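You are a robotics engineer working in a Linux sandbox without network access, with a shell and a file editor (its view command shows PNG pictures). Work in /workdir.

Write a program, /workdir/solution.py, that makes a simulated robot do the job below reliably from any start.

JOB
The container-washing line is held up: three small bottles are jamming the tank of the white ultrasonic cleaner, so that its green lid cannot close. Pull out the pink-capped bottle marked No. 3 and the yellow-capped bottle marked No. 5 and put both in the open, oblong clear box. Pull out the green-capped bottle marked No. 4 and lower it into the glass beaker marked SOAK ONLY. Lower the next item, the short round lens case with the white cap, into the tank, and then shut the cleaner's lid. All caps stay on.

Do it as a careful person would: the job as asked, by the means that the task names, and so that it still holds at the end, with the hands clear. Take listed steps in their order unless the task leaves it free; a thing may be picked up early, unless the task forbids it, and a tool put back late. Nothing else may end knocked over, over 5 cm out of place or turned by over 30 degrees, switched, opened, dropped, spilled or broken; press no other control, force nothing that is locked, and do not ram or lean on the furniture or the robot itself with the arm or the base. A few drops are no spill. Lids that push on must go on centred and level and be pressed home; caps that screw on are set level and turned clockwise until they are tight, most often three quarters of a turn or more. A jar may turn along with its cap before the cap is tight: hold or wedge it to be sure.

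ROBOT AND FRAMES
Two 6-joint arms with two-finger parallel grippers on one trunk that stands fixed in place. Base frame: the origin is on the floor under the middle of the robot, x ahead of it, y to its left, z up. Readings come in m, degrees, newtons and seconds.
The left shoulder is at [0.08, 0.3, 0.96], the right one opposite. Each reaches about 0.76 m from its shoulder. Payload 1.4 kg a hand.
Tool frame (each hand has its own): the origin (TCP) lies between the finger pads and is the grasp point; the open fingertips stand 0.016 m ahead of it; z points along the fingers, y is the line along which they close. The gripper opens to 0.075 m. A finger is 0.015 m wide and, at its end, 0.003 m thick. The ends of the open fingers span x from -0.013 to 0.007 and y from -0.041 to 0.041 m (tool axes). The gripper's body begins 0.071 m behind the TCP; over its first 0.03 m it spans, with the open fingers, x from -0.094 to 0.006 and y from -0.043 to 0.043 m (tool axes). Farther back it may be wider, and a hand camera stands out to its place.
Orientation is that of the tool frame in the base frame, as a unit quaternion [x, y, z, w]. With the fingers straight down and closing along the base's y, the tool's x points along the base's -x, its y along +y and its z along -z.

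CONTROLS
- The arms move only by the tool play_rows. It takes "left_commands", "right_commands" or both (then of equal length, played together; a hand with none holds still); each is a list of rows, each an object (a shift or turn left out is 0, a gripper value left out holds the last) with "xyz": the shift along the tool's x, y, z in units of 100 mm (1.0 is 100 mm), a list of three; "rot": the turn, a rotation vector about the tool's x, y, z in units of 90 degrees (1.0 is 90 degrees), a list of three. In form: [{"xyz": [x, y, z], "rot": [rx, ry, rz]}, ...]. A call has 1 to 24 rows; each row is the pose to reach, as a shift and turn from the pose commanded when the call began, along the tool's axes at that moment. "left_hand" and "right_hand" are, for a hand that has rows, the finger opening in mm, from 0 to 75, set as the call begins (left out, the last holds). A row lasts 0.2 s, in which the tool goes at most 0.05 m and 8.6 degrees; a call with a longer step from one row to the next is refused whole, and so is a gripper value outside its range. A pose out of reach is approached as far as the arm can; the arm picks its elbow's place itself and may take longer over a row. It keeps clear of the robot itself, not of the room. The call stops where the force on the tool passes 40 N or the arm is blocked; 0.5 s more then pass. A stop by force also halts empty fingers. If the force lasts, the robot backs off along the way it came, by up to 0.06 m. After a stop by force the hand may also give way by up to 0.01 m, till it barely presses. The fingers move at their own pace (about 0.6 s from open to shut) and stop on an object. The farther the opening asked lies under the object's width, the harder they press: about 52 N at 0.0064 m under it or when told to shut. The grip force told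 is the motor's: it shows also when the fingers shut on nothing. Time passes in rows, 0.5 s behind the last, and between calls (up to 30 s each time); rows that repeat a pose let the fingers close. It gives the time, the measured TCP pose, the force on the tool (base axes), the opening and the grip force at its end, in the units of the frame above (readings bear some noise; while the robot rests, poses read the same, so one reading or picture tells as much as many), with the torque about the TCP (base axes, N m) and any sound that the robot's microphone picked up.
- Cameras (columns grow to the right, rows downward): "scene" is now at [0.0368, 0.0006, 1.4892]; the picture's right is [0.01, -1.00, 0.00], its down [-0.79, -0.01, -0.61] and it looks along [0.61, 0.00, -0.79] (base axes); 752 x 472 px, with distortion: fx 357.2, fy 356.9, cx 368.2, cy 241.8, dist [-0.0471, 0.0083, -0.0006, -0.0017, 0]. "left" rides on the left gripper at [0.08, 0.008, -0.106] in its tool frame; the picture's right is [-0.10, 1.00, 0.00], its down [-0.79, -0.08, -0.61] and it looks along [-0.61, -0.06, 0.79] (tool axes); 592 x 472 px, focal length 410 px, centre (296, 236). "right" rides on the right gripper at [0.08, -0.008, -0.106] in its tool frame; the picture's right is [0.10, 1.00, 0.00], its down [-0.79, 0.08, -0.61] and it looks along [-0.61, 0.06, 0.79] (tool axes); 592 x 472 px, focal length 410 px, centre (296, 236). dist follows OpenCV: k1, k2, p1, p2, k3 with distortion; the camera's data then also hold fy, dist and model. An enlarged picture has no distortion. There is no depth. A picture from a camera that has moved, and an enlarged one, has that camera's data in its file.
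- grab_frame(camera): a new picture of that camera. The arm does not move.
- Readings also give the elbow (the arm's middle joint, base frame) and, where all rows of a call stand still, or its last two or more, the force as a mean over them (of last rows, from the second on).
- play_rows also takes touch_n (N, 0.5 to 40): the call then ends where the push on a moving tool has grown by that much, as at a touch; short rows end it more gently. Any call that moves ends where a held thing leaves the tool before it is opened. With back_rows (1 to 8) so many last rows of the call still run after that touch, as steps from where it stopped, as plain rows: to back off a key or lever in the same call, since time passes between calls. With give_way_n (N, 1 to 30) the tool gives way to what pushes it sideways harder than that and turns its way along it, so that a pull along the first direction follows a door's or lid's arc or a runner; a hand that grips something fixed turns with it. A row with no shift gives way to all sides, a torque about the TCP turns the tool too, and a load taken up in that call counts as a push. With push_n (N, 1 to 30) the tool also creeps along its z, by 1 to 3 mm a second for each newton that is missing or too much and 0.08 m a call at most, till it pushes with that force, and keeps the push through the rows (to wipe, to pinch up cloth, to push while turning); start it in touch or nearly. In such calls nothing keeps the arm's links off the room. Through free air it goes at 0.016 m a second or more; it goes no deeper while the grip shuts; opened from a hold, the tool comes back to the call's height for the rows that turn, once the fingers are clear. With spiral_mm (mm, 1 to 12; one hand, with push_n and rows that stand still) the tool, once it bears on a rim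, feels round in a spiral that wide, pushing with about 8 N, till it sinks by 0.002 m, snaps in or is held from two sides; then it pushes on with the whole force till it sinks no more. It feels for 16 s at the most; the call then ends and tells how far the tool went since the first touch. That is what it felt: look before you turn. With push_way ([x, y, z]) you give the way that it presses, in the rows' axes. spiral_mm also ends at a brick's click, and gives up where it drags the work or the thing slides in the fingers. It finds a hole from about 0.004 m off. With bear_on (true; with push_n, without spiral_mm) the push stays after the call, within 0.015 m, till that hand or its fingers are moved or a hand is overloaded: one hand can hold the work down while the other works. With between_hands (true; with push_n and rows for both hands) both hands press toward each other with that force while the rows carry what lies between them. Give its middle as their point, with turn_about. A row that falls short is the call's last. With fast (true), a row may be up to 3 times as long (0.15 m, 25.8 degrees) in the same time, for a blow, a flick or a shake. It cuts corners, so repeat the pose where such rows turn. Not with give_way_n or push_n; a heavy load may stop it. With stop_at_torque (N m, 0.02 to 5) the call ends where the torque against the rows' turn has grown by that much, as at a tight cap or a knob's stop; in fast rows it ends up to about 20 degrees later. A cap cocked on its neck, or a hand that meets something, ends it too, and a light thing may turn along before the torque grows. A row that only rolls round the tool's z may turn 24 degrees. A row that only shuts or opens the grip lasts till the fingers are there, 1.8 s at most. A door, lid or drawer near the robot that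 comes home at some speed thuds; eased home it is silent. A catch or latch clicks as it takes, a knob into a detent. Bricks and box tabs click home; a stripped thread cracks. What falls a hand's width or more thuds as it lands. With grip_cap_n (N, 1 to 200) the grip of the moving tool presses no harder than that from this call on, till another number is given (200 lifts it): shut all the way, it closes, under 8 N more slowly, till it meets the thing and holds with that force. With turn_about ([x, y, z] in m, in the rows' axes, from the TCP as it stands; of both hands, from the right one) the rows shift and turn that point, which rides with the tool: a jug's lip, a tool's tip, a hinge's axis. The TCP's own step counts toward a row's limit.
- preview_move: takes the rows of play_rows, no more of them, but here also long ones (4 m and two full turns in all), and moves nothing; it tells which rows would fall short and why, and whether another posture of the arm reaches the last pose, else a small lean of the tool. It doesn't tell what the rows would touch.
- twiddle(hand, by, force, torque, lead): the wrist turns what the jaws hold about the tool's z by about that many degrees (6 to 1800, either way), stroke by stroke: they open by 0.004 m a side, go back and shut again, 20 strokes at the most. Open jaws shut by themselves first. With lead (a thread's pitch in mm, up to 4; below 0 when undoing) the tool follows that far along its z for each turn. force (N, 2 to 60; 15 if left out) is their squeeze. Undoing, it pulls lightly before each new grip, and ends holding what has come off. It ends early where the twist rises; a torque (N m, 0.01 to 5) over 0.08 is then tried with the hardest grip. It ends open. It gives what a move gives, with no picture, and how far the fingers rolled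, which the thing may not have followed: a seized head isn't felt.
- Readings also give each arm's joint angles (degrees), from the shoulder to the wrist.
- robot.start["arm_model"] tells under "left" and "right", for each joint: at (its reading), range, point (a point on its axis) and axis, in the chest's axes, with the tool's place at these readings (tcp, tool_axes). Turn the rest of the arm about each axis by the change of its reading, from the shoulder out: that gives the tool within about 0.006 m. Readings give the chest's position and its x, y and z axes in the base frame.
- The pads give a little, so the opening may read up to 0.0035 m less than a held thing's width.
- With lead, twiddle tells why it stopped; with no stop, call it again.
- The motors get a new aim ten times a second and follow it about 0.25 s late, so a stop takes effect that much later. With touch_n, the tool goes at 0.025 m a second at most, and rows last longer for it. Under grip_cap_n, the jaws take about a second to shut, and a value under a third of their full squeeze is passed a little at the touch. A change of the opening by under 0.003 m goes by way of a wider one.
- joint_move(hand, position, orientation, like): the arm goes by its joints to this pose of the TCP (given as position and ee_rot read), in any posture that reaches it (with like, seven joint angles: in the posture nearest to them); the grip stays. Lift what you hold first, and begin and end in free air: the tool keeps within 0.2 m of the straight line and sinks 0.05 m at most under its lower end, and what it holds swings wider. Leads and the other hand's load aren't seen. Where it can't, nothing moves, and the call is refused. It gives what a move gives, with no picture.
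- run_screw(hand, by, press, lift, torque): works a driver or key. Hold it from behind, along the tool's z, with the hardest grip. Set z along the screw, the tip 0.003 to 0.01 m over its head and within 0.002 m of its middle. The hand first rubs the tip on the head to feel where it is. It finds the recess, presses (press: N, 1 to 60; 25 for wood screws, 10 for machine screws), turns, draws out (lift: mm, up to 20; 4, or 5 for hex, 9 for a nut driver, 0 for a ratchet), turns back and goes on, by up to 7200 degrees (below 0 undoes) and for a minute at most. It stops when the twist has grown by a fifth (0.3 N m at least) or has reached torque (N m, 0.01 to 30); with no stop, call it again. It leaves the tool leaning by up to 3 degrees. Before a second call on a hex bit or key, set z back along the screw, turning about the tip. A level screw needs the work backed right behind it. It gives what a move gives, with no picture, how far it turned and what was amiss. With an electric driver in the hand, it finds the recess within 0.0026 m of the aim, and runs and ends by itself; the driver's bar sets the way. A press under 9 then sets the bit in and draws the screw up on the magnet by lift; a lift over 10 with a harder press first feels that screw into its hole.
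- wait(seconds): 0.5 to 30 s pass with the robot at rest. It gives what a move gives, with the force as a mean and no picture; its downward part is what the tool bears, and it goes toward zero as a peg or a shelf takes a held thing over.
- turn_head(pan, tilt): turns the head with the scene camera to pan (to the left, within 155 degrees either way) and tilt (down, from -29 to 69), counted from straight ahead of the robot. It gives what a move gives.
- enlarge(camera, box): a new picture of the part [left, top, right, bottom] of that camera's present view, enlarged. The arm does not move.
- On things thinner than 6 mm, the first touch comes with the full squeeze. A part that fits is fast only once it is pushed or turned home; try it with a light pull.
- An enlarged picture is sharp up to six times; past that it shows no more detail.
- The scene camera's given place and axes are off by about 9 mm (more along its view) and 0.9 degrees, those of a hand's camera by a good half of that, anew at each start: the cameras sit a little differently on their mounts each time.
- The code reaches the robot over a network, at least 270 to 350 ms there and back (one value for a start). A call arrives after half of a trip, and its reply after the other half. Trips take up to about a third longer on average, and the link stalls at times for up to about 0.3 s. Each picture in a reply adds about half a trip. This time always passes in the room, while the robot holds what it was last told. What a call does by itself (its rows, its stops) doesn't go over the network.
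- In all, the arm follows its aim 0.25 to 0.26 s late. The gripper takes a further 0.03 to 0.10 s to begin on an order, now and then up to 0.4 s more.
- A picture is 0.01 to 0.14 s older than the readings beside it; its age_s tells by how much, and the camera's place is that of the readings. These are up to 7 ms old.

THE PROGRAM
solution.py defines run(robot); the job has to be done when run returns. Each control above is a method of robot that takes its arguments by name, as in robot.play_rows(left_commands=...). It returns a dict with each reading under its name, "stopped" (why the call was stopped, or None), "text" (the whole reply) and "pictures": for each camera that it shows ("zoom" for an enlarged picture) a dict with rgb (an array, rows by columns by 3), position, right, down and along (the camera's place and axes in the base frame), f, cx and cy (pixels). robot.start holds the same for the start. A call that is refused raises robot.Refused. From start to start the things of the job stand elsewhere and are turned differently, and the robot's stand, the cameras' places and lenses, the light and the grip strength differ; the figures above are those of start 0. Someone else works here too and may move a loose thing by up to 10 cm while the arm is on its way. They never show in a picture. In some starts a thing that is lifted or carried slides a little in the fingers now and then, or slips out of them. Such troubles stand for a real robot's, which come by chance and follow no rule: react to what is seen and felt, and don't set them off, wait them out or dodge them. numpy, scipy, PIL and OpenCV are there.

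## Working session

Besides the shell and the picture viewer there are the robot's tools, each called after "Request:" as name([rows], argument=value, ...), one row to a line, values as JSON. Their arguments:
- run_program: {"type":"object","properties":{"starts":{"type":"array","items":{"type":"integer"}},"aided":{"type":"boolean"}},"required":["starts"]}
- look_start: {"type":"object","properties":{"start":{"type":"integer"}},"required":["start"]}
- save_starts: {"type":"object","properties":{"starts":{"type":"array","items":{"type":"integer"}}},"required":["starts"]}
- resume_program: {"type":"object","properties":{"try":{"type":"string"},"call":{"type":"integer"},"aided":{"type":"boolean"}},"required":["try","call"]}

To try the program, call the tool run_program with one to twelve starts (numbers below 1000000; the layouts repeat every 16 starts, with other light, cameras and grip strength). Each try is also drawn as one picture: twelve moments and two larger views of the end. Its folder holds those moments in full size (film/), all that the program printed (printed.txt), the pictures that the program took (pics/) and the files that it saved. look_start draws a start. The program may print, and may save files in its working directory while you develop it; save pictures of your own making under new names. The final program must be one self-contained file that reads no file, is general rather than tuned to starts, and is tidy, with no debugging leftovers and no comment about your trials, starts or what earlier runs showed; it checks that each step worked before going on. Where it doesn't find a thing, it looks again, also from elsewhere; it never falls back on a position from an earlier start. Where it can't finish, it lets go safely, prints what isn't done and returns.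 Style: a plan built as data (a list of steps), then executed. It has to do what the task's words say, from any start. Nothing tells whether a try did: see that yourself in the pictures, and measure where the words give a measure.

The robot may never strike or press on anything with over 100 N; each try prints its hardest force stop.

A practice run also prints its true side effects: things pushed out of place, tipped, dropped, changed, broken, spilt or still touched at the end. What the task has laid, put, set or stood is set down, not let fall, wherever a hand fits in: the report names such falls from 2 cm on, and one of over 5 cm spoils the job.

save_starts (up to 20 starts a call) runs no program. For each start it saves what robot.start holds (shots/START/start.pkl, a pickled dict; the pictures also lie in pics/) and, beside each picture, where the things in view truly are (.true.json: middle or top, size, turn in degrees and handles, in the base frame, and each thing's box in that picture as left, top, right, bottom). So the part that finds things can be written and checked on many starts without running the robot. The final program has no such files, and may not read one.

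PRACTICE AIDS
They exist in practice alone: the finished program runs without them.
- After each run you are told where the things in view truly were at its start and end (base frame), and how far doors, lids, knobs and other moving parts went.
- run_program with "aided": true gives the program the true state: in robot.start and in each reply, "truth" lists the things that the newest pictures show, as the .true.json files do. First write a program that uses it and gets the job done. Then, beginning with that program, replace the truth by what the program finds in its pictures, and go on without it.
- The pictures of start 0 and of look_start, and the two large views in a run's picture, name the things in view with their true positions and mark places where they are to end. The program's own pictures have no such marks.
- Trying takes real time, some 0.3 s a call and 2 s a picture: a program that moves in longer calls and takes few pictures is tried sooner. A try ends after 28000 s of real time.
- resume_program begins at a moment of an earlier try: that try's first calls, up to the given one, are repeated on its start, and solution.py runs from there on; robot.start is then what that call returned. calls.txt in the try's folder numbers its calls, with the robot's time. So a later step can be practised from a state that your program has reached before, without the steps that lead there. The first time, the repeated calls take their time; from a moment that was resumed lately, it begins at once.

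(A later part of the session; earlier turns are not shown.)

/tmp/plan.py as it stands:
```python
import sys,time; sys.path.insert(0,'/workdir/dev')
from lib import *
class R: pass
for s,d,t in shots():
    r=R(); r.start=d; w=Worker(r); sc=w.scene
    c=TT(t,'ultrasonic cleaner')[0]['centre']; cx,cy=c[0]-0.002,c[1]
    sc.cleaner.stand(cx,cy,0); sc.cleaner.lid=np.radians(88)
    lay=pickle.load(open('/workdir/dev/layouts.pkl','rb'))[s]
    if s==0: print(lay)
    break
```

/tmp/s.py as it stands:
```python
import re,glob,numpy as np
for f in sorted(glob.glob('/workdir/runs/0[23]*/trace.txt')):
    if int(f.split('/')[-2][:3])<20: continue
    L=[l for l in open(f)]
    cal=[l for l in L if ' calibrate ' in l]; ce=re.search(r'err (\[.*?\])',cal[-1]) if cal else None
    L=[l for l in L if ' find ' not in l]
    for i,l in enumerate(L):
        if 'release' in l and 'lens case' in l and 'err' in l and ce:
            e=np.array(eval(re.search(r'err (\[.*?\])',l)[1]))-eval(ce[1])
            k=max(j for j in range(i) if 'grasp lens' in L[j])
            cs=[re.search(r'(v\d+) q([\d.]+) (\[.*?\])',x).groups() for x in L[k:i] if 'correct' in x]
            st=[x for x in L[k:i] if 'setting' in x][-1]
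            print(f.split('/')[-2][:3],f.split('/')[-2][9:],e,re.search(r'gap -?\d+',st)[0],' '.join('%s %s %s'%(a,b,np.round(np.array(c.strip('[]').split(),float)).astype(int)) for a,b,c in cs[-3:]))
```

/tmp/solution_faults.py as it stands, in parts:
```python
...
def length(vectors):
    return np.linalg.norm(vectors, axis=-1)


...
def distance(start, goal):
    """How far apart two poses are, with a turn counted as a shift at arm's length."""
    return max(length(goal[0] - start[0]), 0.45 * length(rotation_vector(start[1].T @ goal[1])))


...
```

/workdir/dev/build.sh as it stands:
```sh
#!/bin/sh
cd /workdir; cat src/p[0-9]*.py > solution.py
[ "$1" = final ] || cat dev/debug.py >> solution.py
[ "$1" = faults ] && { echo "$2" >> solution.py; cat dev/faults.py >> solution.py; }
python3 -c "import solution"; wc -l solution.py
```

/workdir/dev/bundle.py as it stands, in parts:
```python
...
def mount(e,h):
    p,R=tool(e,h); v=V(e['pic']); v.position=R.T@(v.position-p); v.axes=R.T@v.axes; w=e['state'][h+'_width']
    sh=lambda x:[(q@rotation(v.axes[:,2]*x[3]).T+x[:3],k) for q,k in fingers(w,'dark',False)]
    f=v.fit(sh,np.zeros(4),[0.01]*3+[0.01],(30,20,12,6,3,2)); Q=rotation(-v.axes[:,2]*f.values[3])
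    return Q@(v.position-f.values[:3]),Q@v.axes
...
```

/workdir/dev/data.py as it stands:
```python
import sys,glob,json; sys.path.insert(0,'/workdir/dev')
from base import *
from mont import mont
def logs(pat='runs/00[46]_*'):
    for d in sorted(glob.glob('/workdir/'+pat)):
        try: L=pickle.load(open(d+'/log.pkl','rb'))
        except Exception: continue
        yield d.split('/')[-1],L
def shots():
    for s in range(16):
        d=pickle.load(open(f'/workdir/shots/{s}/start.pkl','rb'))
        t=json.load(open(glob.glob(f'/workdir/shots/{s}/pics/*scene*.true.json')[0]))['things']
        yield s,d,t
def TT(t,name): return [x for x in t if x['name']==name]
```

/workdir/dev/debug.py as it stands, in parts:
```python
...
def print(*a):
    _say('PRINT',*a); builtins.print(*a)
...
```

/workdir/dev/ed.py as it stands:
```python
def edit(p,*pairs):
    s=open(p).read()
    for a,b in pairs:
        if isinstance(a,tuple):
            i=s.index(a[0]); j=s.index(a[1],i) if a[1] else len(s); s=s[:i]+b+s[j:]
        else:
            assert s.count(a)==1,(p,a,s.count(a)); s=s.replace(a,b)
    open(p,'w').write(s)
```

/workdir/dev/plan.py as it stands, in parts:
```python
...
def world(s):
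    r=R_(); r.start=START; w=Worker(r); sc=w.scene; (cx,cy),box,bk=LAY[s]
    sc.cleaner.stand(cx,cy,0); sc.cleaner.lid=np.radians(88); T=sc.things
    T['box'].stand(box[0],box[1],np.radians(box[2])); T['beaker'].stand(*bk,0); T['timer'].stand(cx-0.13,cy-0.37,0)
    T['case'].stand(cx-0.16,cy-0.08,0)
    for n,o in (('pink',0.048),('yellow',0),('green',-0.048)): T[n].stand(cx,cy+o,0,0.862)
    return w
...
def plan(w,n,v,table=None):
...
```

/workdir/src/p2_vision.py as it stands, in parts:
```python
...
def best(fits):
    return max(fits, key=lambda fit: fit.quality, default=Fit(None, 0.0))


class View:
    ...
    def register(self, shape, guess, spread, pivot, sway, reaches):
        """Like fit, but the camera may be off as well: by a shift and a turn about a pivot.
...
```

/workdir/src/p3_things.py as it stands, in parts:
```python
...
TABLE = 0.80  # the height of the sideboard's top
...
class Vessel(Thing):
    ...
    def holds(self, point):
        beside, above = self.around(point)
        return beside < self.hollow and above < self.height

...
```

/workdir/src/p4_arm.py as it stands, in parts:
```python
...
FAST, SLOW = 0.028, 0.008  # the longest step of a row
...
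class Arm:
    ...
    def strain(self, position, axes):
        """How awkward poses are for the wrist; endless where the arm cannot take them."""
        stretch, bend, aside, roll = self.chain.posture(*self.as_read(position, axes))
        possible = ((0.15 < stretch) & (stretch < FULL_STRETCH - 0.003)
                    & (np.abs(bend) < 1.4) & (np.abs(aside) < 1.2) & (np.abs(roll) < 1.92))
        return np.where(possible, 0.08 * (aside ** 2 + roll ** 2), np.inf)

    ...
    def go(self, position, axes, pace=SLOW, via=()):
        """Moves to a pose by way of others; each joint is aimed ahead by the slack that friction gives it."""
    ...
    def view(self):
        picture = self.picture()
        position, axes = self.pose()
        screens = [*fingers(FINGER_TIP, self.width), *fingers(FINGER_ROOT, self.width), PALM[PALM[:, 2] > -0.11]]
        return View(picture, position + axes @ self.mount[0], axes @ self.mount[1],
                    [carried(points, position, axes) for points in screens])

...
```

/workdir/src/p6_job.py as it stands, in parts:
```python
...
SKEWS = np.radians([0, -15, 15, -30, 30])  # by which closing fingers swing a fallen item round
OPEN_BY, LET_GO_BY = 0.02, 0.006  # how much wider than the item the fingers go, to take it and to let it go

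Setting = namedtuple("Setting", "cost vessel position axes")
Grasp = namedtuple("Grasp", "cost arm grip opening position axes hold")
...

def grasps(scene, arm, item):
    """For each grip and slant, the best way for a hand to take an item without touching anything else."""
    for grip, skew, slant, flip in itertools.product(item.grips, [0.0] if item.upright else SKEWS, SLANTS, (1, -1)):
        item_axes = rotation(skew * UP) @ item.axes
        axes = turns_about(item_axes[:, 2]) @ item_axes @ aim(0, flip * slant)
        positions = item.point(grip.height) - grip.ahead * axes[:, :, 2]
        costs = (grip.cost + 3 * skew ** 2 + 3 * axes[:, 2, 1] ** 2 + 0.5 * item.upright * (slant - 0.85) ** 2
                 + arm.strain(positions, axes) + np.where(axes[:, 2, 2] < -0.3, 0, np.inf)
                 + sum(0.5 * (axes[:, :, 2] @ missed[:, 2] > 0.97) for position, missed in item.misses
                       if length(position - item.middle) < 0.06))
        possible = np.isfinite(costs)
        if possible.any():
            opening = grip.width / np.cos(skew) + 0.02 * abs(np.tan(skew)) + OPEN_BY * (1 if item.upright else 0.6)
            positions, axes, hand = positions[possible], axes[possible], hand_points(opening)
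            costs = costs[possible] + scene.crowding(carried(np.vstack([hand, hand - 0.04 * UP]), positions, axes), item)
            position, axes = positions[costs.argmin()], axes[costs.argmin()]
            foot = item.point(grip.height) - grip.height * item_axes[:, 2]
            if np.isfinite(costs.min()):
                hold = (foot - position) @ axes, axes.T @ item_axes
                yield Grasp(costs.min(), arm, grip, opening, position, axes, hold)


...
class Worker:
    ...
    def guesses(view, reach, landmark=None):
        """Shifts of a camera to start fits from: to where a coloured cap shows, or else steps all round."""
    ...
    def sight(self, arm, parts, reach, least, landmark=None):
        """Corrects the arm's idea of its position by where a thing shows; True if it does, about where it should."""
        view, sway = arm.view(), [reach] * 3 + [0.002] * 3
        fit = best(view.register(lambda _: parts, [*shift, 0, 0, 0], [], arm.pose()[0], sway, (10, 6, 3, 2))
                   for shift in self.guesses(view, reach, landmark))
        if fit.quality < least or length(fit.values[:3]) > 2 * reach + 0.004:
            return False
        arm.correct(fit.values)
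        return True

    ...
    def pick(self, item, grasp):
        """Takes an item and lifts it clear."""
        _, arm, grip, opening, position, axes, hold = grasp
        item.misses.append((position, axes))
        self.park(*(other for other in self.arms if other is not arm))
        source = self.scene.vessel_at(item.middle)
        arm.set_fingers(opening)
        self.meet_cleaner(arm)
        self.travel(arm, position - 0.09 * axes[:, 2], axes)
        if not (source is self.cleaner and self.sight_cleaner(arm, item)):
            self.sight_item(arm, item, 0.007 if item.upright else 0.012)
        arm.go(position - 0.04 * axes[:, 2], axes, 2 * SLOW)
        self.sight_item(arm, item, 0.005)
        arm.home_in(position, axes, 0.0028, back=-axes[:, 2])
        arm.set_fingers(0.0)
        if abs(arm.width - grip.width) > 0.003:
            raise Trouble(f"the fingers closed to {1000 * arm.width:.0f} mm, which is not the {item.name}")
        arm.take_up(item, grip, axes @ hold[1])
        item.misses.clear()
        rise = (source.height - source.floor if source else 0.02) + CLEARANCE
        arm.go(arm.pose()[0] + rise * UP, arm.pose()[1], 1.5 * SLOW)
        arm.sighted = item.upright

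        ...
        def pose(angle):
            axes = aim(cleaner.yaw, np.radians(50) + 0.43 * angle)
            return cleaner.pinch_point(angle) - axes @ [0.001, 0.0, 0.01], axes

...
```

```bash
cd /workdir && python3 - <<'E'
import sys; sys.path.insert(0,'dev')
from ed import edit
edit('src/p6_job.py',
('''        fit = best(view.register(lambda _: parts, [*shift, 0, 0, 0], [], arm.pose()[0], sway, (10, 6, 3, 2))
                   for shift in self.guesses(view, reach, landmark))
        if fit.quality < least''',
'''        fits = (view.register(lambda _: parts, [*shift, 0, 0, 0], [], arm.pose()[0], sway, (10, 6, 3, 2))
                for shift in self.guesses(view, reach, landmark))
        # The inner wall of a clear thing fits nearly as well as its outer one, at a wrong distance.
        fit = max(fits, key=lambda fit: fit.quality - 0.02 * (length(fit.values[:3]) / reach) ** 2)
        if fit.quality < least'''),
('''def grasps(scene, arm, item):
''','''def blindness(scene, arm, item, positions, axes):
    """The cost of grasps in whose last sighting the tank's wall would hide a standing item from the hand's camera."""
    cameras = positions + axes @ (arm.mount[0] - [0, 0, LAST_SIGHT])
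    too_low = np.maximum(TABLE + scene.cleaner.height + 0.008 - cameras[:, 2], 0)
    return 60 * too_low * (item.upright and scene.cleaner.holds(item.middle))


def grasps(scene, arm, item):
'''),
('''                 + arm.strain(positions, axes) + np.where(axes[:, 2, 2] < -0.3, 0, np.inf)
''','''                 + arm.strain(positions, axes) + np.where(axes[:, 2, 2] < -0.3, 0, np.inf)
                 + blindness(scene, arm, item, positions, axes)
'''),
('''to take it and to let it go
''','''to take it and to let it go
LAST_SIGHT = 0.04  # how far before a grasp the hand takes its last picture
'''),
('''        arm.go(position - 0.04 * axes[:, 2], axes, 2 * SLOW)
        self.sight_item''','''        arm.go(position - LAST_SIGHT * axes[:, 2], axes, 2 * SLOW)
        self.sight_item'''))
E
dev/build.sh; cat dev/plan.py | head -40; cat dev/summ.py
```

```text
1664 solution.py
import sys,time; sys.path.insert(0,'/workdir/dev')
from lib import *
class R_: pass
LAY=pickle.load(open('/workdir/dev/layouts.pkl','rb'))
START=pickle.load(open('/workdir/shots/0/start.pkl','rb'))
def world(s):
    r=R_(); r.start=START; w=Worker(r); sc=w.scene; (cx,cy),box,bk=LAY[s]
    sc.cleaner.stand(cx,cy,0); sc.cleaner.lid=np.radians(88); T=sc.things
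    T['box'].stand(box[0],box[1],np.radians(box[2])); T['beaker'].stand(*bk,0); T['timer'].stand(cx-0.13,cy-0.37,0)
    T['case'].stand(cx-0.16,cy-0.08,0)
    for n,o in (('pink',0.048),('yellow',0),('green',-0.048)): T[n].stand(cx,cy+o,0,0.862)
    return w
def ang(R): return 'y%.0f p%.0f'%(np.degrees(np.arctan2(-R[0,1],R[1,1])),np.degrees(np.arccos(-R[2,2])))
def plan(w,n,v,table=None):
    sc=w.scene; it=sc.things[n]; g=best_grasp(sc,it,sc.things[v],table)
    if g is None: return n+' NONE'
    hold=(it.position-g.position)@g.axes,g.axes.T@it.axes
    st=destination(sc,g.arm,it,g.grip,hold,sc.things[v],table)
    g1=sc.gaps(carried(hand_points(g.grip.width+OPEN_BY),g.position,g.axes),it).min()
    g2=sc.gaps(carried(hand_points(g.grip.width+LET_GO_BY),st.position,st.axes),it).min()
    it.position,it.axes=st.position+st.axes@hold[0],st.axes@hold[1]
    g3=sc.gaps(carried(lathe((it.radius,.3*it.height),(it.radius,.6*it.height)),it.position,it.axes),it).min()
    lean=np.degrees(np.arccos(min(1,it.axes[2,2])))
    if abs(it.axes[2,2])>0.9: it.position=np.append(it.position[:2],sc.ground(it.middle)) if it.axes[2,2]>0 else it.position; it.axes=np.eye(3) if it.axes[2,2]>0 else it.axes
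    return '%s %s%.0f %s c%.1f g%.0f/%.0f/%.0f l%.0f%s'%(n[0],g.arm.side[0],g.grip.height*1000,ang(g.axes),g.cost,g1*1000,g2*1000,g3*1000,lean,'' if st.vessel is sc.things[v] else ' TABLE')
if __name__=='__main__':
    for s in range(16):
        w=world(s); t=time.time()
        print('%2d'%s,' | '.join(plan(w,n,v) for n,v in (('pink','box'),('yellow','box'),('green','beaker'),('case','cleaner'))),'%.1fs'%(time.time()-t))
import re,sys,glob,numpy as np,collections
Q=collections.defaultdict(list)
def arr(s): return np.array([float(x) for x in s.strip('[]').split()])
for d in sorted(sum((glob.glob('runs/'+a) for a in sys.argv[1:]),[])):
    last={}; ev=[]; h=[]
    try: lines=open(d+'/trace.txt').read().split('\n')
    except Exception: continue
    for l in lines:
        t=l[:6].strip()
        m=re.search(r'find (.*?) (True|False) v(\d+) q([\d.,]*) (\[.*?\])?',l)
        if m:
            n=m.group(1)
            if m.group(2)=='False': ev.append(f'{t} NOTFOUND {n} v{m.group(3)}'); continue
            p=arr(m.group(5)); Q['find '+n.split('-')[-1]].append((max(map(float,(m.group(4) or '0').split(','))),d[-3:],m.group(3)))
            if n in last and 0.009<np.linalg.norm(p-last[n]) and abs(p[2]-last[n][2])<0.002: ev.append(f'{t} MOVED {n} {np.round(1000*(p-last[n]))[:2]}')
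            last[n]=p
        m=re.search(r'hold v(\d+) q([\d.,]*) grip (\[.*?\]) axis (\[.*?\])',l)
        if m:
            g=np.append(arr(m.group(3)),arr(m.group(4)))
            if h and float(t)-h[0]<40 and (np.abs(g[:3]-h[1][:3]).max()>3.5 or np.abs(g[3:]-h[1][3:]).max()>4): ev.append(f'{t} SLID v{m.group(1)} {np.round(g-h[1])}')
            h=[float(t),g]
        m=re.search(r'correct \w+ v(\d+) q([\d.,]*)',l)
        if m: Q['correct'].append((float(m.group(2).split(',')[-1]),d[-3:],m.group(1)))
        if 'release' in l or ('go' in l and 'w 0.03' in l and h and float(t)-h[0]>45): h=[]
        if re.search('PRINT|STOP|Traceback',l) and 'job is done' not in l: ev.append(l.strip()[:150])
        if 'SOUND' in l: ev.append(t+l.split('heard:')[-1])
    print(d[5:],'; '.join(ev))
for k,v in Q.items(): print(k,len(v),'med %.2f'%np.median([x[0] for x in v]),sorted(v)[:4])
```

```bash
cd /workdir && sed -i "s|^    return w\$|    for a in w.arms: a.mount=(np.array([0.081,0.0,-0.106]),np.eye(3))\n    return w|" dev/plan.py && cat > /tmp/c.py <<'E'
import sys; sys.path.insert(0,'/workdir/dev')
import lib, plan
from plan import *
keep=lib.blindness
for s in range(16):
    res=[]
    for f in (lambda *a:0.0, keep):
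        lib.blindness=f
        w=world(s); res.append([plan(w,n,v) for n,v in (('pink','box'),('yellow','box'))])
    print('%2d'%s,' | '.join(res[0]), '' if res[0]==res[1] else '  ==>  '+' | '.join(res[1]))
E
sed -i 's/^import lib, plan$/import lib/' /tmp/c.py; python3 /tmp/c.py
```

```text
 0 p l78 y-72 p58 c0.2 g18/17/17 l0 | y l78 y-64 p54 c0.2 g15/17/17 l0 
 1 p l76 y-80 p66 c0.2 g17/17/17 l0 | y l78 y-64 p54 c0.2 g15/17/17 l0   ==>  p l78 y-72 p58 c0.2 g18/17/17 l0 | y l78 y-64 p54 c0.2 g15/17/17 l0
 2 p l78 y-64 p66 c0.2 g15/17/17 l0 | y l78 y-64 p70 c0.3 g15/17/17 l0   ==>  p l78 y-64 p66 c0.2 g15/17/17 l0 | y l78 y-56 p66 c0.4 g12/17/17 l0
 3 p l78 y-64 p58 c0.2 g15/17/17 l0 | y l78 y-64 p62 c0.3 g15/17/17 l0 
 4 p l76 y-72 p58 c0.2 g13/15/17 l0 | y l78 y-72 p58 c0.2 g18/16/17 l0 
 5 p l78 y-64 p66 c0.2 g15/16/17 l0 | y l78 y-64 p70 c0.3 g15/16/17 l0   ==>  p l78 y-64 p66 c0.2 g15/16/17 l0 | y l78 y-56 p66 c0.4 g12/16/17 l0
 6 p l78 y-64 p62 c0.2 g15/17/17 l0 | y l78 y-64 p66 c0.3 g15/17/17 l0 
 7 p l76 y-80 p66 c0.2 g17/17/17 l0 | y l76 y-72 p58 c0.2 g13/17/17 l0   ==>  p l76 y-72 p58 c0.2 g13/17/17 l0 | y l76 y-72 p58 c0.2 g13/17/17 l0
 8 p l78 y-64 p66 c0.3 g15/17/17 l0 | y l78 y-64 p70 c0.3 g15/17/17 l0   ==>  p l78 y-64 p66 c0.3 g15/17/17 l0 | y l78 y-56 p66 c0.4 g12/17/17 l0
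 9 p l78 y-64 p62 c0.2 g15/17/17 l0 | y l78 y-64 p66 c0.3 g15/17/17 l0 
10 p l78 y-64 p62 c0.2 g15/17/17 l0 | y l78 y-64 p66 c0.3 g15/16/17 l0 
11 p l78 y-64 p62 c0.2 g15/16/17 l0 | y l78 y-64 p66 c0.3 g15/16/17 l0 
12 p l78 y-64 p62 c0.2 g15/17/17 l0 | y l78 y-64 p66 c0.3 g15/17/17 l0 
13 p l78 y-64 p66 c0.3 g15/17/17 l0 | y l78 y-64 p70 c0.3 g15/17/17 l0   ==>  p l78 y-64 p66 c0.3 g15/17/17 l0 | y l78 y-56 p66 c0.4 g12/17/17 l0
14 p l78 y-64 p62 c0.2 g15/17/17 l0 | y l78 y-64 p66 c0.3 g15/17/17 l0 
15 p l78 y-64 p58 c0.2 g15/16/17 l0 | y l78 y-64 p62 c0.3 g15/16/17 l0 
```

Request:
run_program(starts=[300002,311013,322008,333005,344011,366001,378007,228011], aided=true)

```text
start 300002: the program ran to its end; ended at 366 s after 186 calls; force stops 0; side effects: none; picture: runs/038_start300002/film.png
truly, at the start (base frame, m): travel bottle middle [0.65, -0.012, 0.902], turned -90.0 degrees; travel box middle [0.506, 0.2, 0.83], turned -109.0 degrees; travel bottle middle [0.65, -0.06, 0.902], turned -90.0 degrees; travel bottle middle [0.65, -0.108, 0.902], turned -90.0 degrees; soaking beaker middle [0.521, -0.248, 0.847], turned 44.0 degrees; lens case middle [0.49, -0.14, 0.818], turned -90.0 degrees; ultrasonic cleaner middle [0.652, -0.06, 0.859], turned -90.0 degrees; ultrasonic cleaner lid middle [0.717, -0.06, 0.99], turned to 88.0 degrees (shut 0.0, open 105.0); dial middle [0.52, -0.43, 0.848], turned to 0.0 degrees (shut 0.0, open 355.0); lens case cap middle [0.49, -0.14, 0.833], turned -90.0 degrees; kitchen timer middle [0.52, -0.43, 0.817], turned -90.0 degrees; sponge middle [0.52, 0.44, 0.816]; ultrasonic cleaner start key middle [0.582, -0.104, 0.853], slid to -0.0 (shut 0.0, open 0.002); travel bottle cap middle [0.65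, -0.108, 0.935], turned -90.0 degrees; ultrasonic cleaner time key middle [0.582, -0.016, 0.853], slid to -0.0 (shut 0.0, open 0.002); spray bottle trigger middle [0.713, 0.32, 1.025], turned to -0.0 degrees (shut 0.0, open 20.0)
truly, at the end (base frame, m): travel bottle middle [0.517, 0.235, 0.844], turned -34.0 degrees; travel box middle [0.506, 0.2, 0.83], turned -109.0 degrees; travel bottle middle [0.5, 0.186, 0.844], turned -50.0 degrees; travel bottle middle [0.522, -0.249, 0.844], turned -122.0 degrees; soaking beaker middle [0.521, -0.248, 0.847], turned 43.0 degrees; ultrasonic cleaner middle [0.652, -0.06, 0.859], turned -90.0 degrees; ultrasonic cleaner lid middle [0.65, -0.06, 0.924], turned to -0.0 degrees (shut 0.0, open 105.0); dial middle [0.52, -0.43, 0.848], turned to 0.0 degrees (shut 0.0, open 355.0); kitchen timer middle [0.52, -0.43, 0.817], turned -90.0 degrees; sponge middle [0.52, 0.44, 0.816]; travel bottle cap middle [0.517, 0.235, 0.877], turned -34.0 degrees; travel bottle cap middle [0.522, -0.249, 0.877], turned -122.0 degrees; travel bottle cap middle [0.5, 0.186, 0.877], turned -50.0 degrees; spray bottle trigger middle [0.713, 0.32, 1.025], turned to -0.0 degrees (shut 0.0, open 20.0)
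truly, parts that move: ultrasonic cleaner lid turns from 0 (shut) to 105 (open) degrees: 88 at the start, -0 to 88 on the way, -0 at the end; dial turns from 0 (shut) to 355 (open) degrees: 0 at the start, 0 to 0 on the way, 0 at the end; ultrasonic cleaner start key slides from 0 (shut) to 2 (open) mm: -0 at the start, -0 to -0 on the way, -0 at the end; ultrasonic cleaner time key slides from 0 (shut) to 2 (open) mm: -0 at the start, -0 to -0 on the way, -0 at the end; spray bottle trigger turns from 0 (shut) to 20 (open) degrees: -0 at the start, -0 to -0 on the way, -0 at the end; top sideboard drawer slides from 0 (shut) to 308 (open) mm: 0 at the start, 0 to 0 on the way, 0 at the end
The job is done.

start 311013: the program ran to its end; ended at 329 s after 182 calls; force stops 0; side effects: none; picture: runs/038_start311013/film.png
truly, at the start (base frame, m): travel bottle middle [0.65, -0.012, 0.902], turned -90.0 degrees; travel box middle [0.559, 0.214, 0.83], turned -16.0 degrees; travel bottle middle [0.65, -0.06, 0.902], turned -90.0 degrees; travel bottle middle [0.65, -0.108, 0.902], turned -90.0 degrees; soaking beaker middle [0.495, -0.259, 0.847], turned 80.0 degrees; lens case middle [0.49, -0.14, 0.818], turned -90.0 degrees; ultrasonic cleaner middle [0.652, -0.06, 0.859], turned -90.0 degrees; ultrasonic cleaner lid middle [0.717, -0.06, 0.99], turned to 88.0 degrees (shut 0.0, open 105.0); dial middle [0.52, -0.43, 0.848], turned to 0.0 degrees (shut 0.0, open 355.0); lens case cap middle [0.49, -0.14, 0.833], turned -90.0 degrees; kitchen timer middle [0.52, -0.43, 0.817], turned -90.0 degrees; sponge middle [0.52, 0.44, 0.816]; ultrasonic cleaner start key middle [0.582, -0.104, 0.853], slid to -0.0 (shut 0.0, open 0.002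); travel bottle cap middle [0.65, -0.108, 0.935], turned -90.0 degrees; ultrasonic cleaner time key middle [0.582, -0.016, 0.853], slid to -0.0 (shut 0.0, open 0.002); spray bottle trigger middle [0.713, 0.32, 1.025], turned to -0.0 degrees (shut 0.0, open 20.0)
truly, at the end (base frame, m): travel bottle middle [0.591, 0.202, 0.844], turned -35.0 degrees; travel box middle [0.559, 0.214, 0.83], turned -16.0 degrees; travel bottle middle [0.542, 0.211, 0.844], turned -42.0 degrees; travel bottle middle [0.494, -0.256, 0.844], turned -97.0 degrees; soaking beaker middle [0.495, -0.259, 0.847], turned 80.0 degrees; ultrasonic cleaner middle [0.652, -0.06, 0.859], turned -90.0 degrees; ultrasonic cleaner lid middle [0.65, -0.06, 0.924], turned to -0.0 degrees (shut 0.0, open 105.0); dial middle [0.52, -0.43, 0.848], turned to 0.0 degrees (shut 0.0, open 355.0); travel bottle cap middle [0.494, -0.256, 0.877], turned -97.0 degrees; kitchen timer middle [0.52, -0.43, 0.817], turned -90.0 degrees; sponge middle [0.52, 0.44, 0.816]; travel bottle cap middle [0.542, 0.211, 0.877], turned -42.0 degrees; travel bottle cap middle [0.591, 0.202, 0.877], turned -35.0 degrees
truly, parts that move: ultrasonic cleaner lid turns from 0 (shut) to 105 (open) degrees: 88 at the start, -0 to 88 on the way, -0 at the end; dial turns from 0 (shut) to 355 (open) degrees: 0 at the start, 0 to 0 on the way, 0 at the end; ultrasonic cleaner start key slides from 0 (shut) to 2 (open) mm: -0 at the start, -0 to -0 on the way, -0 at the end; ultrasonic cleaner time key slides from 0 (shut) to 2 (open) mm: -0 at the start, -0 to -0 on the way, -0 at the end; spray bottle trigger turns from 0 (shut) to 20 (open) degrees: -0 at the start, -0 to -0 on the way, -0 at the end; top sideboard drawer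 slides from 0 (shut) to 308 (open) mm: 0 at the start, 0 to 0 on the way, 0 at the end
The job is done.

start 322008: the program ran to its end; ended at 383 s after 198 calls; force stops 0; side effects: none; picture: runs/038_start322008/film.png
truly, at the start (base frame, m): travel bottle middle [0.65, -0.012, 0.902], turned -90.0 degrees; travel box middle [0.548, 0.231, 0.83], turned -94.0 degrees; travel bottle middle [0.65, -0.06, 0.902], turned -90.0 degrees; travel bottle middle [0.65, -0.108, 0.902], turned -90.0 degrees; soaking beaker middle [0.629, -0.258, 0.847], turned 101.0 degrees; lens case middle [0.49, -0.14, 0.818], turned -90.0 degrees; ultrasonic cleaner middle [0.652, -0.06, 0.859], turned -90.0 degrees; ultrasonic cleaner lid middle [0.717, -0.06, 0.99], turned to 88.0 degrees (shut 0.0, open 105.0); dial middle [0.52, -0.43, 0.848], turned to 0.0 degrees (shut 0.0, open 355.0); kitchen timer middle [0.52, -0.43, 0.817], turned -90.0 degrees; lens case cap middle [0.49, -0.14, 0.833], turned -90.0 degrees; sponge middle [0.52, 0.44, 0.816]; ultrasonic cleaner start key middle [0.582, -0.104, 0.853], slid to -0.0 (shut 0.0, open 0.002); travel bottle cap middle [0.65, -0.108, 0.935], turned -90.0 degrees; ultrasonic cleaner time key middle [0.582, -0.016, 0.853], slid to -0.0 (shut 0.0, open 0.002); spray bottle trigger middle [0.713, 0.32, 1.025], turned to -0.0 degrees (shut 0.0, open 20.0)
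truly, at the end (base frame, m): travel bottle middle [0.543, 0.198, 0.844], turned -35.0 degrees; travel box middle [0.548, 0.231, 0.83], turned -94.0 degrees; travel bottle middle [0.547, 0.261, 0.844], turned -35.0 degrees; soaking beaker middle [0.63, -0.257, 0.847], turned 102.0 degrees; ultrasonic cleaner middle [0.652, -0.06, 0.859], turned -90.0 degrees; ultrasonic cleaner lid middle [0.65, -0.06, 0.924], turned to -0.0 degrees (shut 0.0, open 105.0); dial middle [0.52, -0.43, 0.848], turned to 0.0 degrees (shut 0.0, open 355.0); sponge middle [0.52, 0.44, 0.816]; kitchen timer middle [0.52, -0.43, 0.817], turned -90.0 degrees; travel bottle cap middle [0.547, 0.261, 0.877], turned -35.0 degrees; travel bottle cap middle [0.543, 0.198, 0.877], turned -35.0 degrees; travel bottle cap middle [0.625, -0.255, 0.877], turned -120.0 degrees; kitchen scale middle [0.465, 0.745, 0.759], turned -90.0 degrees
truly, parts that move: ultrasonic cleaner lid turns from 0 (shut) to 105 (open) degrees: 88 at the start, -0 to 88 on the way, -0 at the end; dial turns from 0 (shut) to 355 (open) degrees: 0 at the start, 0 to 0 on the way, 0 at the end; ultrasonic cleaner start key slides from 0 (shut) to 2 (open) mm: -0 at the start, -0 to -0 on the way, -0 at the end; ultrasonic cleaner time key slides from 0 (shut) to 2 (open) mm: -0 at the start, -0 to -0 on the way, -0 at the end; spray bottle trigger turns from 0 (shut) to 20 (open) degrees: -0 at the start, -0 to -0 on the way, -0 at the end; top sideboard drawer slides from 0 (shut) to 308 (open) mm: 0 at the start, 0 to 0 on the way, 0 at the end
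The job is done.

start 333005: the program ran to its end; ended at 355 s after 186 calls; force stops 0; side effects: none; picture: runs/038_start333005/film.png
truly, at the start (base frame, m): travel bottle middle [0.65, -0.012, 0.902], turned -90.0 degrees; travel box middle [0.634, 0.164, 0.83], turned -97.0 degrees; travel bottle middle [0.65, -0.06, 0.902], turned -90.0 degrees; travel bottle middle [0.65, -0.108, 0.902], turned -90.0 degrees; soaking beaker middle [0.464, -0.223, 0.847], turned 39.0 degrees; lens case middle [0.49, -0.14, 0.818], turned -90.0 degrees; ultrasonic cleaner middle [0.652, -0.06, 0.859], turned -90.0 degrees; ultrasonic cleaner lid middle [0.717, -0.06, 0.99], turned to 88.0 degrees (shut 0.0, open 105.0); dial middle [0.52, -0.43, 0.848], turned to 0.0 degrees (shut 0.0, open 355.0); lens case cap middle [0.49, -0.14, 0.833], turned -90.0 degrees; kitchen timer middle [0.52, -0.43, 0.817], turned -90.0 degrees; sponge middle [0.52, 0.44, 0.816]; ultrasonic cleaner start key middle [0.582, -0.104, 0.853], slid to -0.0 (shut 0.0, open 0.002); travel bottle cap middle [0.65, -0.108, 0.935], turned -90.0 degrees; ultrasonic cleaner time key middle [0.582, -0.016, 0.853], slid to -0.0 (shut 0.0, open 0.002); spray bottle trigger middle [0.713, 0.32, 1.025], turned to -0.0 degrees (shut 0.0, open 20.0)
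truly, at the end (base frame, m): travel bottle middle [0.63, 0.134, 0.844], turned -42.0 degrees; travel box middle [0.634, 0.164, 0.83], turned -97.0 degrees; travel bottle middle [0.639, 0.192, 0.844], turned -42.0 degrees; soaking beaker middle [0.464, -0.223, 0.847], turned 39.0 degrees; ultrasonic cleaner middle [0.652, -0.06, 0.859], turned -90.0 degrees; ultrasonic cleaner lid middle [0.65, -0.06, 0.924], turned to -0.0 degrees (shut 0.0, open 105.0); travel bottle cap middle [0.462, -0.223, 0.877], turned -98.0 degrees; dial middle [0.52, -0.43, 0.848], turned to 0.0 degrees (shut 0.0, open 355.0); sponge middle [0.52, 0.44, 0.816]; kitchen timer middle [0.52, -0.43, 0.817], turned -90.0 degrees; travel bottle cap middle [0.639, 0.192, 0.877], turned -42.0 degrees
truly, parts that move: ultrasonic cleaner lid turns from 0 (shut) to 105 (open) degrees: 88 at the start, -0 to 88 on the way, -0 at the end; dial turns from 0 (shut) to 355 (open) degrees: 0 at the start, 0 to 0 on the way, 0 at the end; ultrasonic cleaner start key slides from 0 (shut) to 2 (open) mm: -0 at the start, -0 to -0 on the way, -0 at the end; ultrasonic cleaner time key slides from 0 (shut) to 2 (open) mm: -0 at the start, -0 to -0 on the way, -0 at the end; spray bottle trigger turns from 0 (shut) to 20 (open) degrees: -0 at the start, -0 to -0 on the way, -0 at the end; top sideboard drawer slides from 0 (shut) to 308 (open) mm: 0 at the start, 0 to 0 on the way, 0 at the end
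The job is done.

start 344011: the program ran to its end; ended at 345 s after 181 calls; force stops 0; side effects: none; picture: runs/038_start344011/film.png
truly, at the start (base frame, m): travel bottle middle [0.65, 0.038, 0.902], turned -90.0 degrees; travel box middle [0.689, 0.256, 0.83], turned 169.0 degrees; travel bottle middle [0.65, -0.01, 0.902], turned -90.0 degrees; travel bottle middle [0.65, -0.058, 0.902], turned -90.0 degrees; soaking beaker middle [0.482, -0.194, 0.847], turned -145.0 degrees; ultrasonic cleaner middle [0.652, -0.01, 0.859], turned -90.0 degrees; ultrasonic cleaner lid middle [0.717, -0.01, 0.99], turned to 88.0 degrees (shut 0.0, open 105.0); dial middle [0.52, -0.38, 0.848], turned to 0.0 degrees (shut 0.0, open 355.0); kitchen timer middle [0.52, -0.38, 0.817], turned -90.0 degrees; lens case cap middle [0.49, -0.09, 0.833], turned -90.0 degrees; sponge middle [0.52, 0.49, 0.816]; ultrasonic cleaner start key middle [0.582, -0.054, 0.853], slid to -0.0 (shut 0.0, open 0.002); ultrasonic cleaner time key middle [0.582, 0.034, 0.853], slid to -0.0 (shut 0.0, open 0.002); spray bottle trigger middle [0.713, 0.37, 1.025], turned to -0.0 degrees (shut 0.0, open 20.0); travel bottle cap middle [0.65, -0.058, 0.935], turned -90.0 degrees; kitchen roll middle [0.75, -0.38, 0.915], turned -90.0 degrees
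truly, at the end (base frame, m): travel bottle middle [0.709, 0.246, 0.844], turned -41.0 degrees; travel box middle [0.689, 0.256, 0.83], turned 169.0 degrees; travel bottle middle [0.662, 0.256, 0.844], turned -34.0 degrees; soaking beaker middle [0.482, -0.194, 0.847], turned -145.0 degrees; ultrasonic cleaner middle [0.652, -0.01, 0.859], turned -90.0 degrees; ultrasonic cleaner lid middle [0.65, -0.01, 0.924], turned to -0.0 degrees (shut 0.0, open 105.0); dial middle [0.52, -0.38, 0.848], turned to 0.0 degrees (shut 0.0, open 355.0); kitchen timer middle [0.52, -0.38, 0.817], turned -90.0 degrees; sponge middle [0.52, 0.49, 0.816]; travel bottle cap middle [0.475, -0.195, 0.877], turned -105.0 degrees
truly, parts that move: ultrasonic cleaner lid turns from 0 (shut) to 105 (open) degrees: 88 at the start, -0 to 88 on the way, -0 at the end; dial turns from 0 (shut) to 355 (open) degrees: 0 at the start, 0 to 0 on the way, 0 at the end; ultrasonic cleaner start key slides from 0 (shut) to 2 (open) mm: -0 at the start, -0 to -0 on the way, -0 at the end; ultrasonic cleaner time key slides from 0 (shut) to 2 (open) mm: -0 at the start, -0 to -0 on the way, -0 at the end; spray bottle trigger turns from 0 (shut) to 20 (open) degrees: -0 at the start, -0 to -0 on the way, -0 at the end; top sideboard drawer slides from 0 (shut) to 308 (open) mm: 0 at the start, 0 to 0 on the way, 0 at the end
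The job is done.

start 366001: the program ran to its end; ended at 372 s after 191 calls; force stops 0; side effects: none; picture: runs/038_start366001/film.png
truly, at the start (base frame, m): travel bottle middle [0.6, 0.088, 0.902], turned -90.0 degrees; travel box middle [0.536, 0.298, 0.83], turned -66.0 degrees; travel bottle middle [0.6, 0.04, 0.902], turned -90.0 degrees; travel bottle middle [0.6, -0.008, 0.902], turned -90.0 degrees; soaking beaker middle [0.564, -0.152, 0.847], turned 93.0 degrees; ultrasonic cleaner middle [0.602, 0.04, 0.859], turned -90.0 degrees; ultrasonic cleaner lid middle [0.667, 0.04, 0.99], turned to 88.0 degrees (shut 0.0, open 105.0); dial middle [0.47, -0.33, 0.848], turned to 0.0 degrees (shut 0.0, open 355.0); kitchen timer middle [0.47, -0.33, 0.817], turned -90.0 degrees; ultrasonic cleaner time key middle [0.532, 0.084, 0.853], slid to -0.0 (shut 0.0, open 0.002); sponge middle [0.47, 0.54, 0.816]; lens case cap middle [0.44, -0.04, 0.833], turned -90.0 degrees; travel bottle cap middle [0.6, 0.088, 0.935], turned -90.0 degrees; kitchen roll middle [0.7, -0.33, 0.915], turned -90.0 degrees; spray bottle trigger middle [0.663, 0.42, 1.025], turned to -0.0 degrees (shut 0.0, open 20.0); ultrasonic cleaner start key middle [0.532, -0.004, 0.853], slid to -0.0 (shut 0.0, open 0.002)
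truly, at the end (base frame, m): travel bottle middle [0.544, 0.265, 0.844], turned -20.0 degrees; travel box middle [0.536, 0.298, 0.83], turned -66.0 degrees; travel bottle middle [0.518, 0.316, 0.844], turned 5.0 degrees; soaking beaker middle [0.564, -0.152, 0.847], turned 93.0 degrees; ultrasonic cleaner middle [0.602, 0.04, 0.859], turned -90.0 degrees; ultrasonic cleaner lid middle [0.6, 0.04, 0.924], turned to -0.0 degrees (shut 0.0, open 105.0); dial middle [0.47, -0.33, 0.848], turned to 0.0 degrees (shut 0.0, open 355.0); travel bottle cap middle [0.518, 0.316, 0.877], turned 5.0 degrees; kitchen timer middle [0.47, -0.33, 0.817], turned -90.0 degrees; sponge middle [0.47, 0.54, 0.816]; travel bottle cap middle [0.544, 0.265, 0.877], turned -20.0 degrees; spray bottle trigger middle [0.663, 0.42, 1.025], turned to -0.0 degrees (shut 0.0, open 20.0); travel bottle cap middle [0.559, -0.15, 0.877], turned -112.0 degrees; kitchen scale tare button middle [0.329, 0.79, 0.769], slid to -0.0 (shut 0.0, open 0.002); spray bottle middle [0.7, 0.42, 0.935], turned 0.0 degrees; ultrasonic cleaner time key middle [0.532, 0.084, 0.853], slid to -0.0 (shut 0.0, open 0.002)
truly, parts that move: ultrasonic cleaner lid turns from 0 (shut) to 105 (open) degrees: 88 at the start, -0 to 88 on the way, -0 at the end; dial turns from 0 (shut) to 355 (open) degrees: 0 at the start, 0 to 0 on the way, 0 at the end; ultrasonic cleaner time key slides from 0 (shut) to 2 (open) mm: -0 at the start, -0 to -0 on the way, -0 at the end; spray bottle trigger turns from 0 (shut) to 20 (open) degrees: -0 at the start, -0 to -0 on the way, -0 at the end; ultrasonic cleaner start key slides from 0 (shut) to 2 (open) mm: -0 at the start, -0 to -0 on the way, -0 at the end; kitchen scale tare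 button slides from 0 (shut) to 2 (open) mm: -0 at the start, -0 to -0 on the way, -0 at the end; top sideboard drawer slides from 0 (shut) to 308 (open) mm: 0 at the start, 0 to 0 on the way, 0 at the end
The job is done.

start 378007: the program ran to its end; ended at 365 s after 188 calls; force stops 0; side effects: none; picture: runs/038_start378007/film.png
truly, at the start (base frame, m): travel bottle middle [0.6, 0.038, 0.902], turned -90.0 degrees; travel box middle [0.573, 0.305, 0.83], turned -89.0 degrees; travel bottle middle [0.6, -0.01, 0.902], turned -90.0 degrees; travel bottle middle [0.6, -0.058, 0.902], turned -90.0 degrees; soaking beaker middle [0.419, -0.245, 0.847], turned -178.0 degrees; lens case middle [0.44, -0.09, 0.818], turned -90.0 degrees; ultrasonic cleaner middle [0.602, -0.01, 0.859], turned -90.0 degrees; ultrasonic cleaner lid middle [0.667, -0.01, 0.99], turned to 88.0 degrees (shut 0.0, open 105.0); dial middle [0.47, -0.38, 0.848], turned to 0.0 degrees (shut 0.0, open 355.0); kitchen timer middle [0.47, -0.38, 0.817], turned -90.0 degrees; sponge middle [0.47, 0.49, 0.816]; lens case cap middle [0.44, -0.09, 0.833], turned -90.0 degrees; ultrasonic cleaner time key middle [0.532, 0.034, 0.853], slid to -0.0 (shut 0.0, open 0.002); spray bottle trigger middle [0.663, 0.37, 1.025], turned to -0.0 degrees (shut 0.0, open 20.0); spray bottle middle [0.7, 0.37, 0.935], turned 0.0 degrees; ultrasonic cleaner start key middle [0.532, -0.054, 0.853], slid to -0.0 (shut 0.0, open 0.002)
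truly, at the end (base frame, m): travel bottle middle [0.572, 0.271, 0.844], turned -20.0 degrees; travel box middle [0.573, 0.305, 0.83], turned -89.0 degrees; travel bottle middle [0.568, 0.333, 0.844], turned -12.0 degrees; soaking beaker middle [0.419, -0.245, 0.847], turned -178.0 degrees; ultrasonic cleaner middle [0.601, -0.01, 0.859], turned -89.0 degrees; ultrasonic cleaner lid middle [0.599, -0.01, 0.924], turned to -0.0 degrees (shut 0.0, open 105.0); travel bottle cap middle [0.418, -0.245, 0.877], turned -106.0 degrees; dial middle [0.47, -0.38, 0.848], turned to 0.0 degrees (shut 0.0, open 355.0); kitchen timer middle [0.47, -0.38, 0.817], turned -90.0 degrees; sponge middle [0.47, 0.49, 0.816]; travel bottle cap middle [0.568, 0.333, 0.877], turned -12.0 degrees; travel bottle cap middle [0.572, 0.271, 0.877], turned -20.0 degrees; spray bottle trigger middle [0.663, 0.37, 1.025], turned to -0.0 degrees (shut 0.0, open 20.0); kitchen scale tare button middle [0.329, 0.74, 0.769], slid to -0.0 (shut 0.0, open 0.002)
truly, parts that move: ultrasonic cleaner lid turns from 0 (shut) to 105 (open) degrees: 88 at the start, -0 to 88 on the way, -0 at the end; dial turns from 0 (shut) to 355 (open) degrees: 0 at the start, 0 to 0 on the way, 0 at the end; ultrasonic cleaner time key slides from 0 (shut) to 2 (open) mm: -0 at the start, -0 to -0 on the way, -0 at the end; spray bottle trigger turns from 0 (shut) to 20 (open) degrees: -0 at the start, -0 to -0 on the way, -0 at the end; ultrasonic cleaner start key slides from 0 (shut) to 2 (open) mm: -0 at the start, -0 to -0 on the way, -0 at the end; kitchen scale tare button slides from 0 (shut) to 2 (open) mm: -0 at the start, -0 to -0 on the way, -0 at the end; top sideboard drawer slides from 0 (shut) to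 308 (open) mm: 0 at the start, 0 to 0 on the way, 0 at the end
The job is done.

start 228011: the program ran to its end; ended at 367 s after 189 calls; force stops 0; side effects: none; picture: runs/038_start228011/film.png
truly, at the start (base frame, m): travel bottle middle [0.65, 0.038, 0.902], turned -90.0 degrees; travel box middle [0.689, 0.256, 0.83], turned 169.0 degrees; travel bottle middle [0.65, -0.01, 0.902], turned -90.0 degrees; travel bottle middle [0.65, -0.058, 0.902], turned -90.0 degrees; soaking beaker middle [0.482, -0.194, 0.847], turned -145.0 degrees; ultrasonic cleaner middle [0.652, -0.01, 0.859], turned -90.0 degrees; ultrasonic cleaner lid middle [0.717, -0.01, 0.99], turned to 88.0 degrees (shut 0.0, open 105.0); dial middle [0.52, -0.38, 0.848], turned to 0.0 degrees (shut 0.0, open 355.0); kitchen timer middle [0.52, -0.38, 0.817], turned -90.0 degrees; lens case cap middle [0.49, -0.09, 0.833], turned -90.0 degrees; sponge middle [0.52, 0.49, 0.816]; ultrasonic cleaner start key middle [0.582, -0.054, 0.853], slid to -0.0 (shut 0.0, open 0.002); ultrasonic cleaner time key middle [0.582, 0.034, 0.853], slid to -0.0 (shut 0.0, open 0.002); spray bottle trigger middle [0.713, 0.37, 1.025], turned to -0.0 degrees (shut 0.0, open 20.0); travel bottle cap middle [0.65, -0.058, 0.935], turned -90.0 degrees; kitchen roll middle [0.75, -0.38, 0.915], turned -90.0 degrees
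truly, at the end (base frame, m): travel bottle middle [0.72, 0.247, 0.844], turned -43.0 degrees; travel box middle [0.689, 0.256, 0.83], turned 169.0 degrees; travel bottle middle [0.671, 0.255, 0.844], turned -42.0 degrees; travel bottle middle [0.481, -0.196, 0.844], turned -106.0 degrees; soaking beaker middle [0.482, -0.194, 0.847], turned -145.0 degrees; ultrasonic cleaner middle [0.651, -0.01, 0.859], turned -89.0 degrees; ultrasonic cleaner lid middle [0.649, -0.01, 0.924], turned to -0.0 degrees (shut 0.0, open 105.0); dial middle [0.52, -0.38, 0.848], turned to 0.0 degrees (shut 0.0, open 355.0); kitchen timer middle [0.52, -0.38, 0.817], turned -90.0 degrees; sponge middle [0.52, 0.49, 0.816]; travel bottle cap middle [0.481, -0.196, 0.877], turned -106.0 degrees
truly, parts that move: ultrasonic cleaner lid turns from 0 (shut) to 105 (open) degrees: 88 at the start, -0 to 88 on the way, -0 at the end; dial turns from 0 (shut) to 355 (open) degrees: 0 at the start, 0 to 0 on the way, 0 at the end; ultrasonic cleaner start key slides from 0 (shut) to 2 (open) mm: -0 at the start, -0 to -0 on the way, -0 at the end; ultrasonic cleaner time key slides from 0 (shut) to 2 (open) mm: -0 at the start, -0 to -0 on the way, -0 at the end; spray bottle trigger turns from 0 (shut) to 20 (open) degrees: -0 at the start, -0 to -0 on the way, -0 at the end; top sideboard drawer slides from 0 (shut) to 308 (open) mm: 0 at the start, 0 to 0 on the way, 0 at the end
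The job is done.
```

```bash
cd /workdir; python3 dev/summ.py '038*' | cut -c1-260; python3 /tmp/s.py | tail -8; for f in runs/038*/trace.txt; do echo $f $(grep "release" $f | grep -v PRINT | sed 's/.*err \(\[[^]]*\]\).*\[\(0\.8[0-9]*\), .*/\1 foot \2;/' ) $(grep calibrate $f | sed 's/.*err/cal/;s/tilt.*//'); done
```

```text
038_start228011 351.1 PRINT lid before release [-0.0] v 96 force [-2.8, 0.4, 6.8]
038_start300002 350.8 PRINT lid before release [-0.0] v 96 force [-1.5, 1.4, 6.8]
038_start311013 314.8 PRINT lid before release [-0.0] v 96 force [-1.6, 1.7, 7.5]
038_start322008 367.6 PRINT lid before release [-0.0] v 96 force [-1.4, 1.3, 7.5]
038_start333005 340.3 PRINT lid before release [-0.0] v 96 force [-0.6, 1.0, 6.3]
038_start344011 329.2 PRINT lid before release [-0.0] v 96 force [-0.8, 1.1, 5.1]
038_start366001 357.2 PRINT lid before release [-0.0] v 96 force [-4.6, -0.4, 8.2]
038_start378007 345.5 thud; 349.7 PRINT lid before release [-0.0] v 98 force [-1.4, 1.3, 7.1]
find clear box 88 med 0.76 [(0.65, '011', '19'), (0.66, '011', '13'), (0.67, '007', '69'), (0.67, '007', '87')]
find beaker 64 med 0.71 [(0.65, '005', '63'), (0.65, '011', '14'), (0.65, '011', '32'), (0.65, '011', '54')]
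find capped bottle 192 med 0.91 [(0.69, '001', '64'), (0.75, '001', '72'), (0.77, '011', '88'), (0.78, '001', '88')]
find lens case 64 med 0.72 [(0.67, '011', '33'), (0.67, '011', '69'), (0.67, '011', '74'), (0.68, '002', '15')]
find cleaner 72 med 0.82 [(0.75, '007', '99'), (0.78, '001', '97'), (0.78, '007', '14'), (0.78, '007', '32')]
correct 120 med 0.80 [(0.43, '008', '61'), (0.53, '002', '61'), (0.54, '001', '61'), (0.57, '005', '61')]
038 228011 [ 3.  5. -1.] gap 2 v75 0.75 [ 2 -4 -1] v76 0.60 [-6  2  1] v79 0.80 [ 3  3 -4]
038 300002 [ 4. -2. -0.] gap 9 v75 0.76 [ 3 -3 -1] v76 0.73 [-1 -1  0] v79 0.64 [ 0  0 -3]
038 311013 [ 4.  1. -1.] gap 10 v75 0.78 [-1 -2  0] v76 0.70 [-1 -1  0] v79 0.75 [ 2 -1 -3]
038 322008 [ 4. -3. -1.] gap 9 v75 0.76 [ 3 -4  1] v76 0.73 [-1  0  0] v79 0.66 [ 0  1 -3]
038 333005 [ 6. -1. -3.] gap 7 v75 0.64 [  5 -10   4] v76 0.59 [-5  5  0] v79 0.97 [  4  -2 -11]
038 344011 [ 4. -1. -2.] gap 3 v75 0.67 [ 2 -2 -2] v76 0.59 [-2  2  0] v79 0.66 [ 1 -1 -3]
038 366001 [4. 0. 1.] gap 11 v75 0.75 [ 1 -5  0] v76 0.66 [-2  0  0] v79 0.71 [-1  1  0]
038 378007 [ 4. -2.  0.] gap 12 v77 0.83 [ 1 -5 -1] v78 0.74 [ 0 -2  0] v81 0.79 [ 0  1 -3]
runs/038_start228011/trace.txt [5.0, 8.0, -5.0] foot 0.807; [7.0, 9.0, -2.0] foot 0.804; [4.0, 6.0, 1.0] foot 0.803; [6.0, 10.0, -1.0] foot 0.862; cal [3.0, 5.0, 0.0]
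runs/038_start300002/trace.txt [-5.0, 2.0, -3.0] foot 0.804; [-5.0, 4.0, -3.0] foot 0.804; [-7.0, 5.0, 1.0] foot 0.803; [-3.0, 2.0, -0.0] foot 0.862; cal [-7.0, 4.0, 0.0]
runs/038_start311013/trace.txt [8.0, 5.0, -2.0] foot 0.804; [11.0, 11.0, -2.0] foot 0.804; [10.0, 4.0, 0.0] foot 0.804; [12.0, 5.0, -1.0] foot 0.861; cal [8.0, 4.0, 0.0]
runs/038_start322008/trace.txt [7.0, 5.0, -8.0] foot 0.807; [6.0, 5.0, -7.0] foot 0.805; [3.0, 4.0, -1.0] foot 0.802; [7.0, 2.0, -1.0] foot 0.862; cal [3.0, 5.0, 0.0]
runs/038_start333005/trace.txt [-3.0, -4.0, -0.0] foot 0.804; [-3.0, 3.0, -2.0] foot 0.804; [-6.0, 2.0, 0.0] foot 0.803; [-1.0, -3.0, -3.0] foot 0.862; cal [-7.0, -2.0, 0.0]
runs/038_start344011/trace.txt [17.0, 0.0, -4.0] foot 0.805; [18.0, 1.0, -2.0] foot 0.805; [15.0, -2.0, -0.0] foot 0.803; [17.0, -4.0, -2.0] foot 0.864; cal [13.0, -3.0, 0.0]
runs/038_start366001/trace.txt [2.0, 6.0, -2.0] foot 0.804; [2.0, 5.0, -3.0] foot 0.804; [3.0, 2.0, 0.0] foot 0.803; [1.0, 3.0, 1.0] foot 0.862; cal [-3.0, 3.0, 0.0]
runs/038_start378007/trace.txt [8.0, 1.0, 2.0] foot 0.803; [10.0, 3.0, 1.0] foot 0.803; [7.0, -1.0, 1.0] foot 0.803; [9.0, -3.0, 0.0] foot 0.862; cal [5.0, -1.0, 0.0]
```

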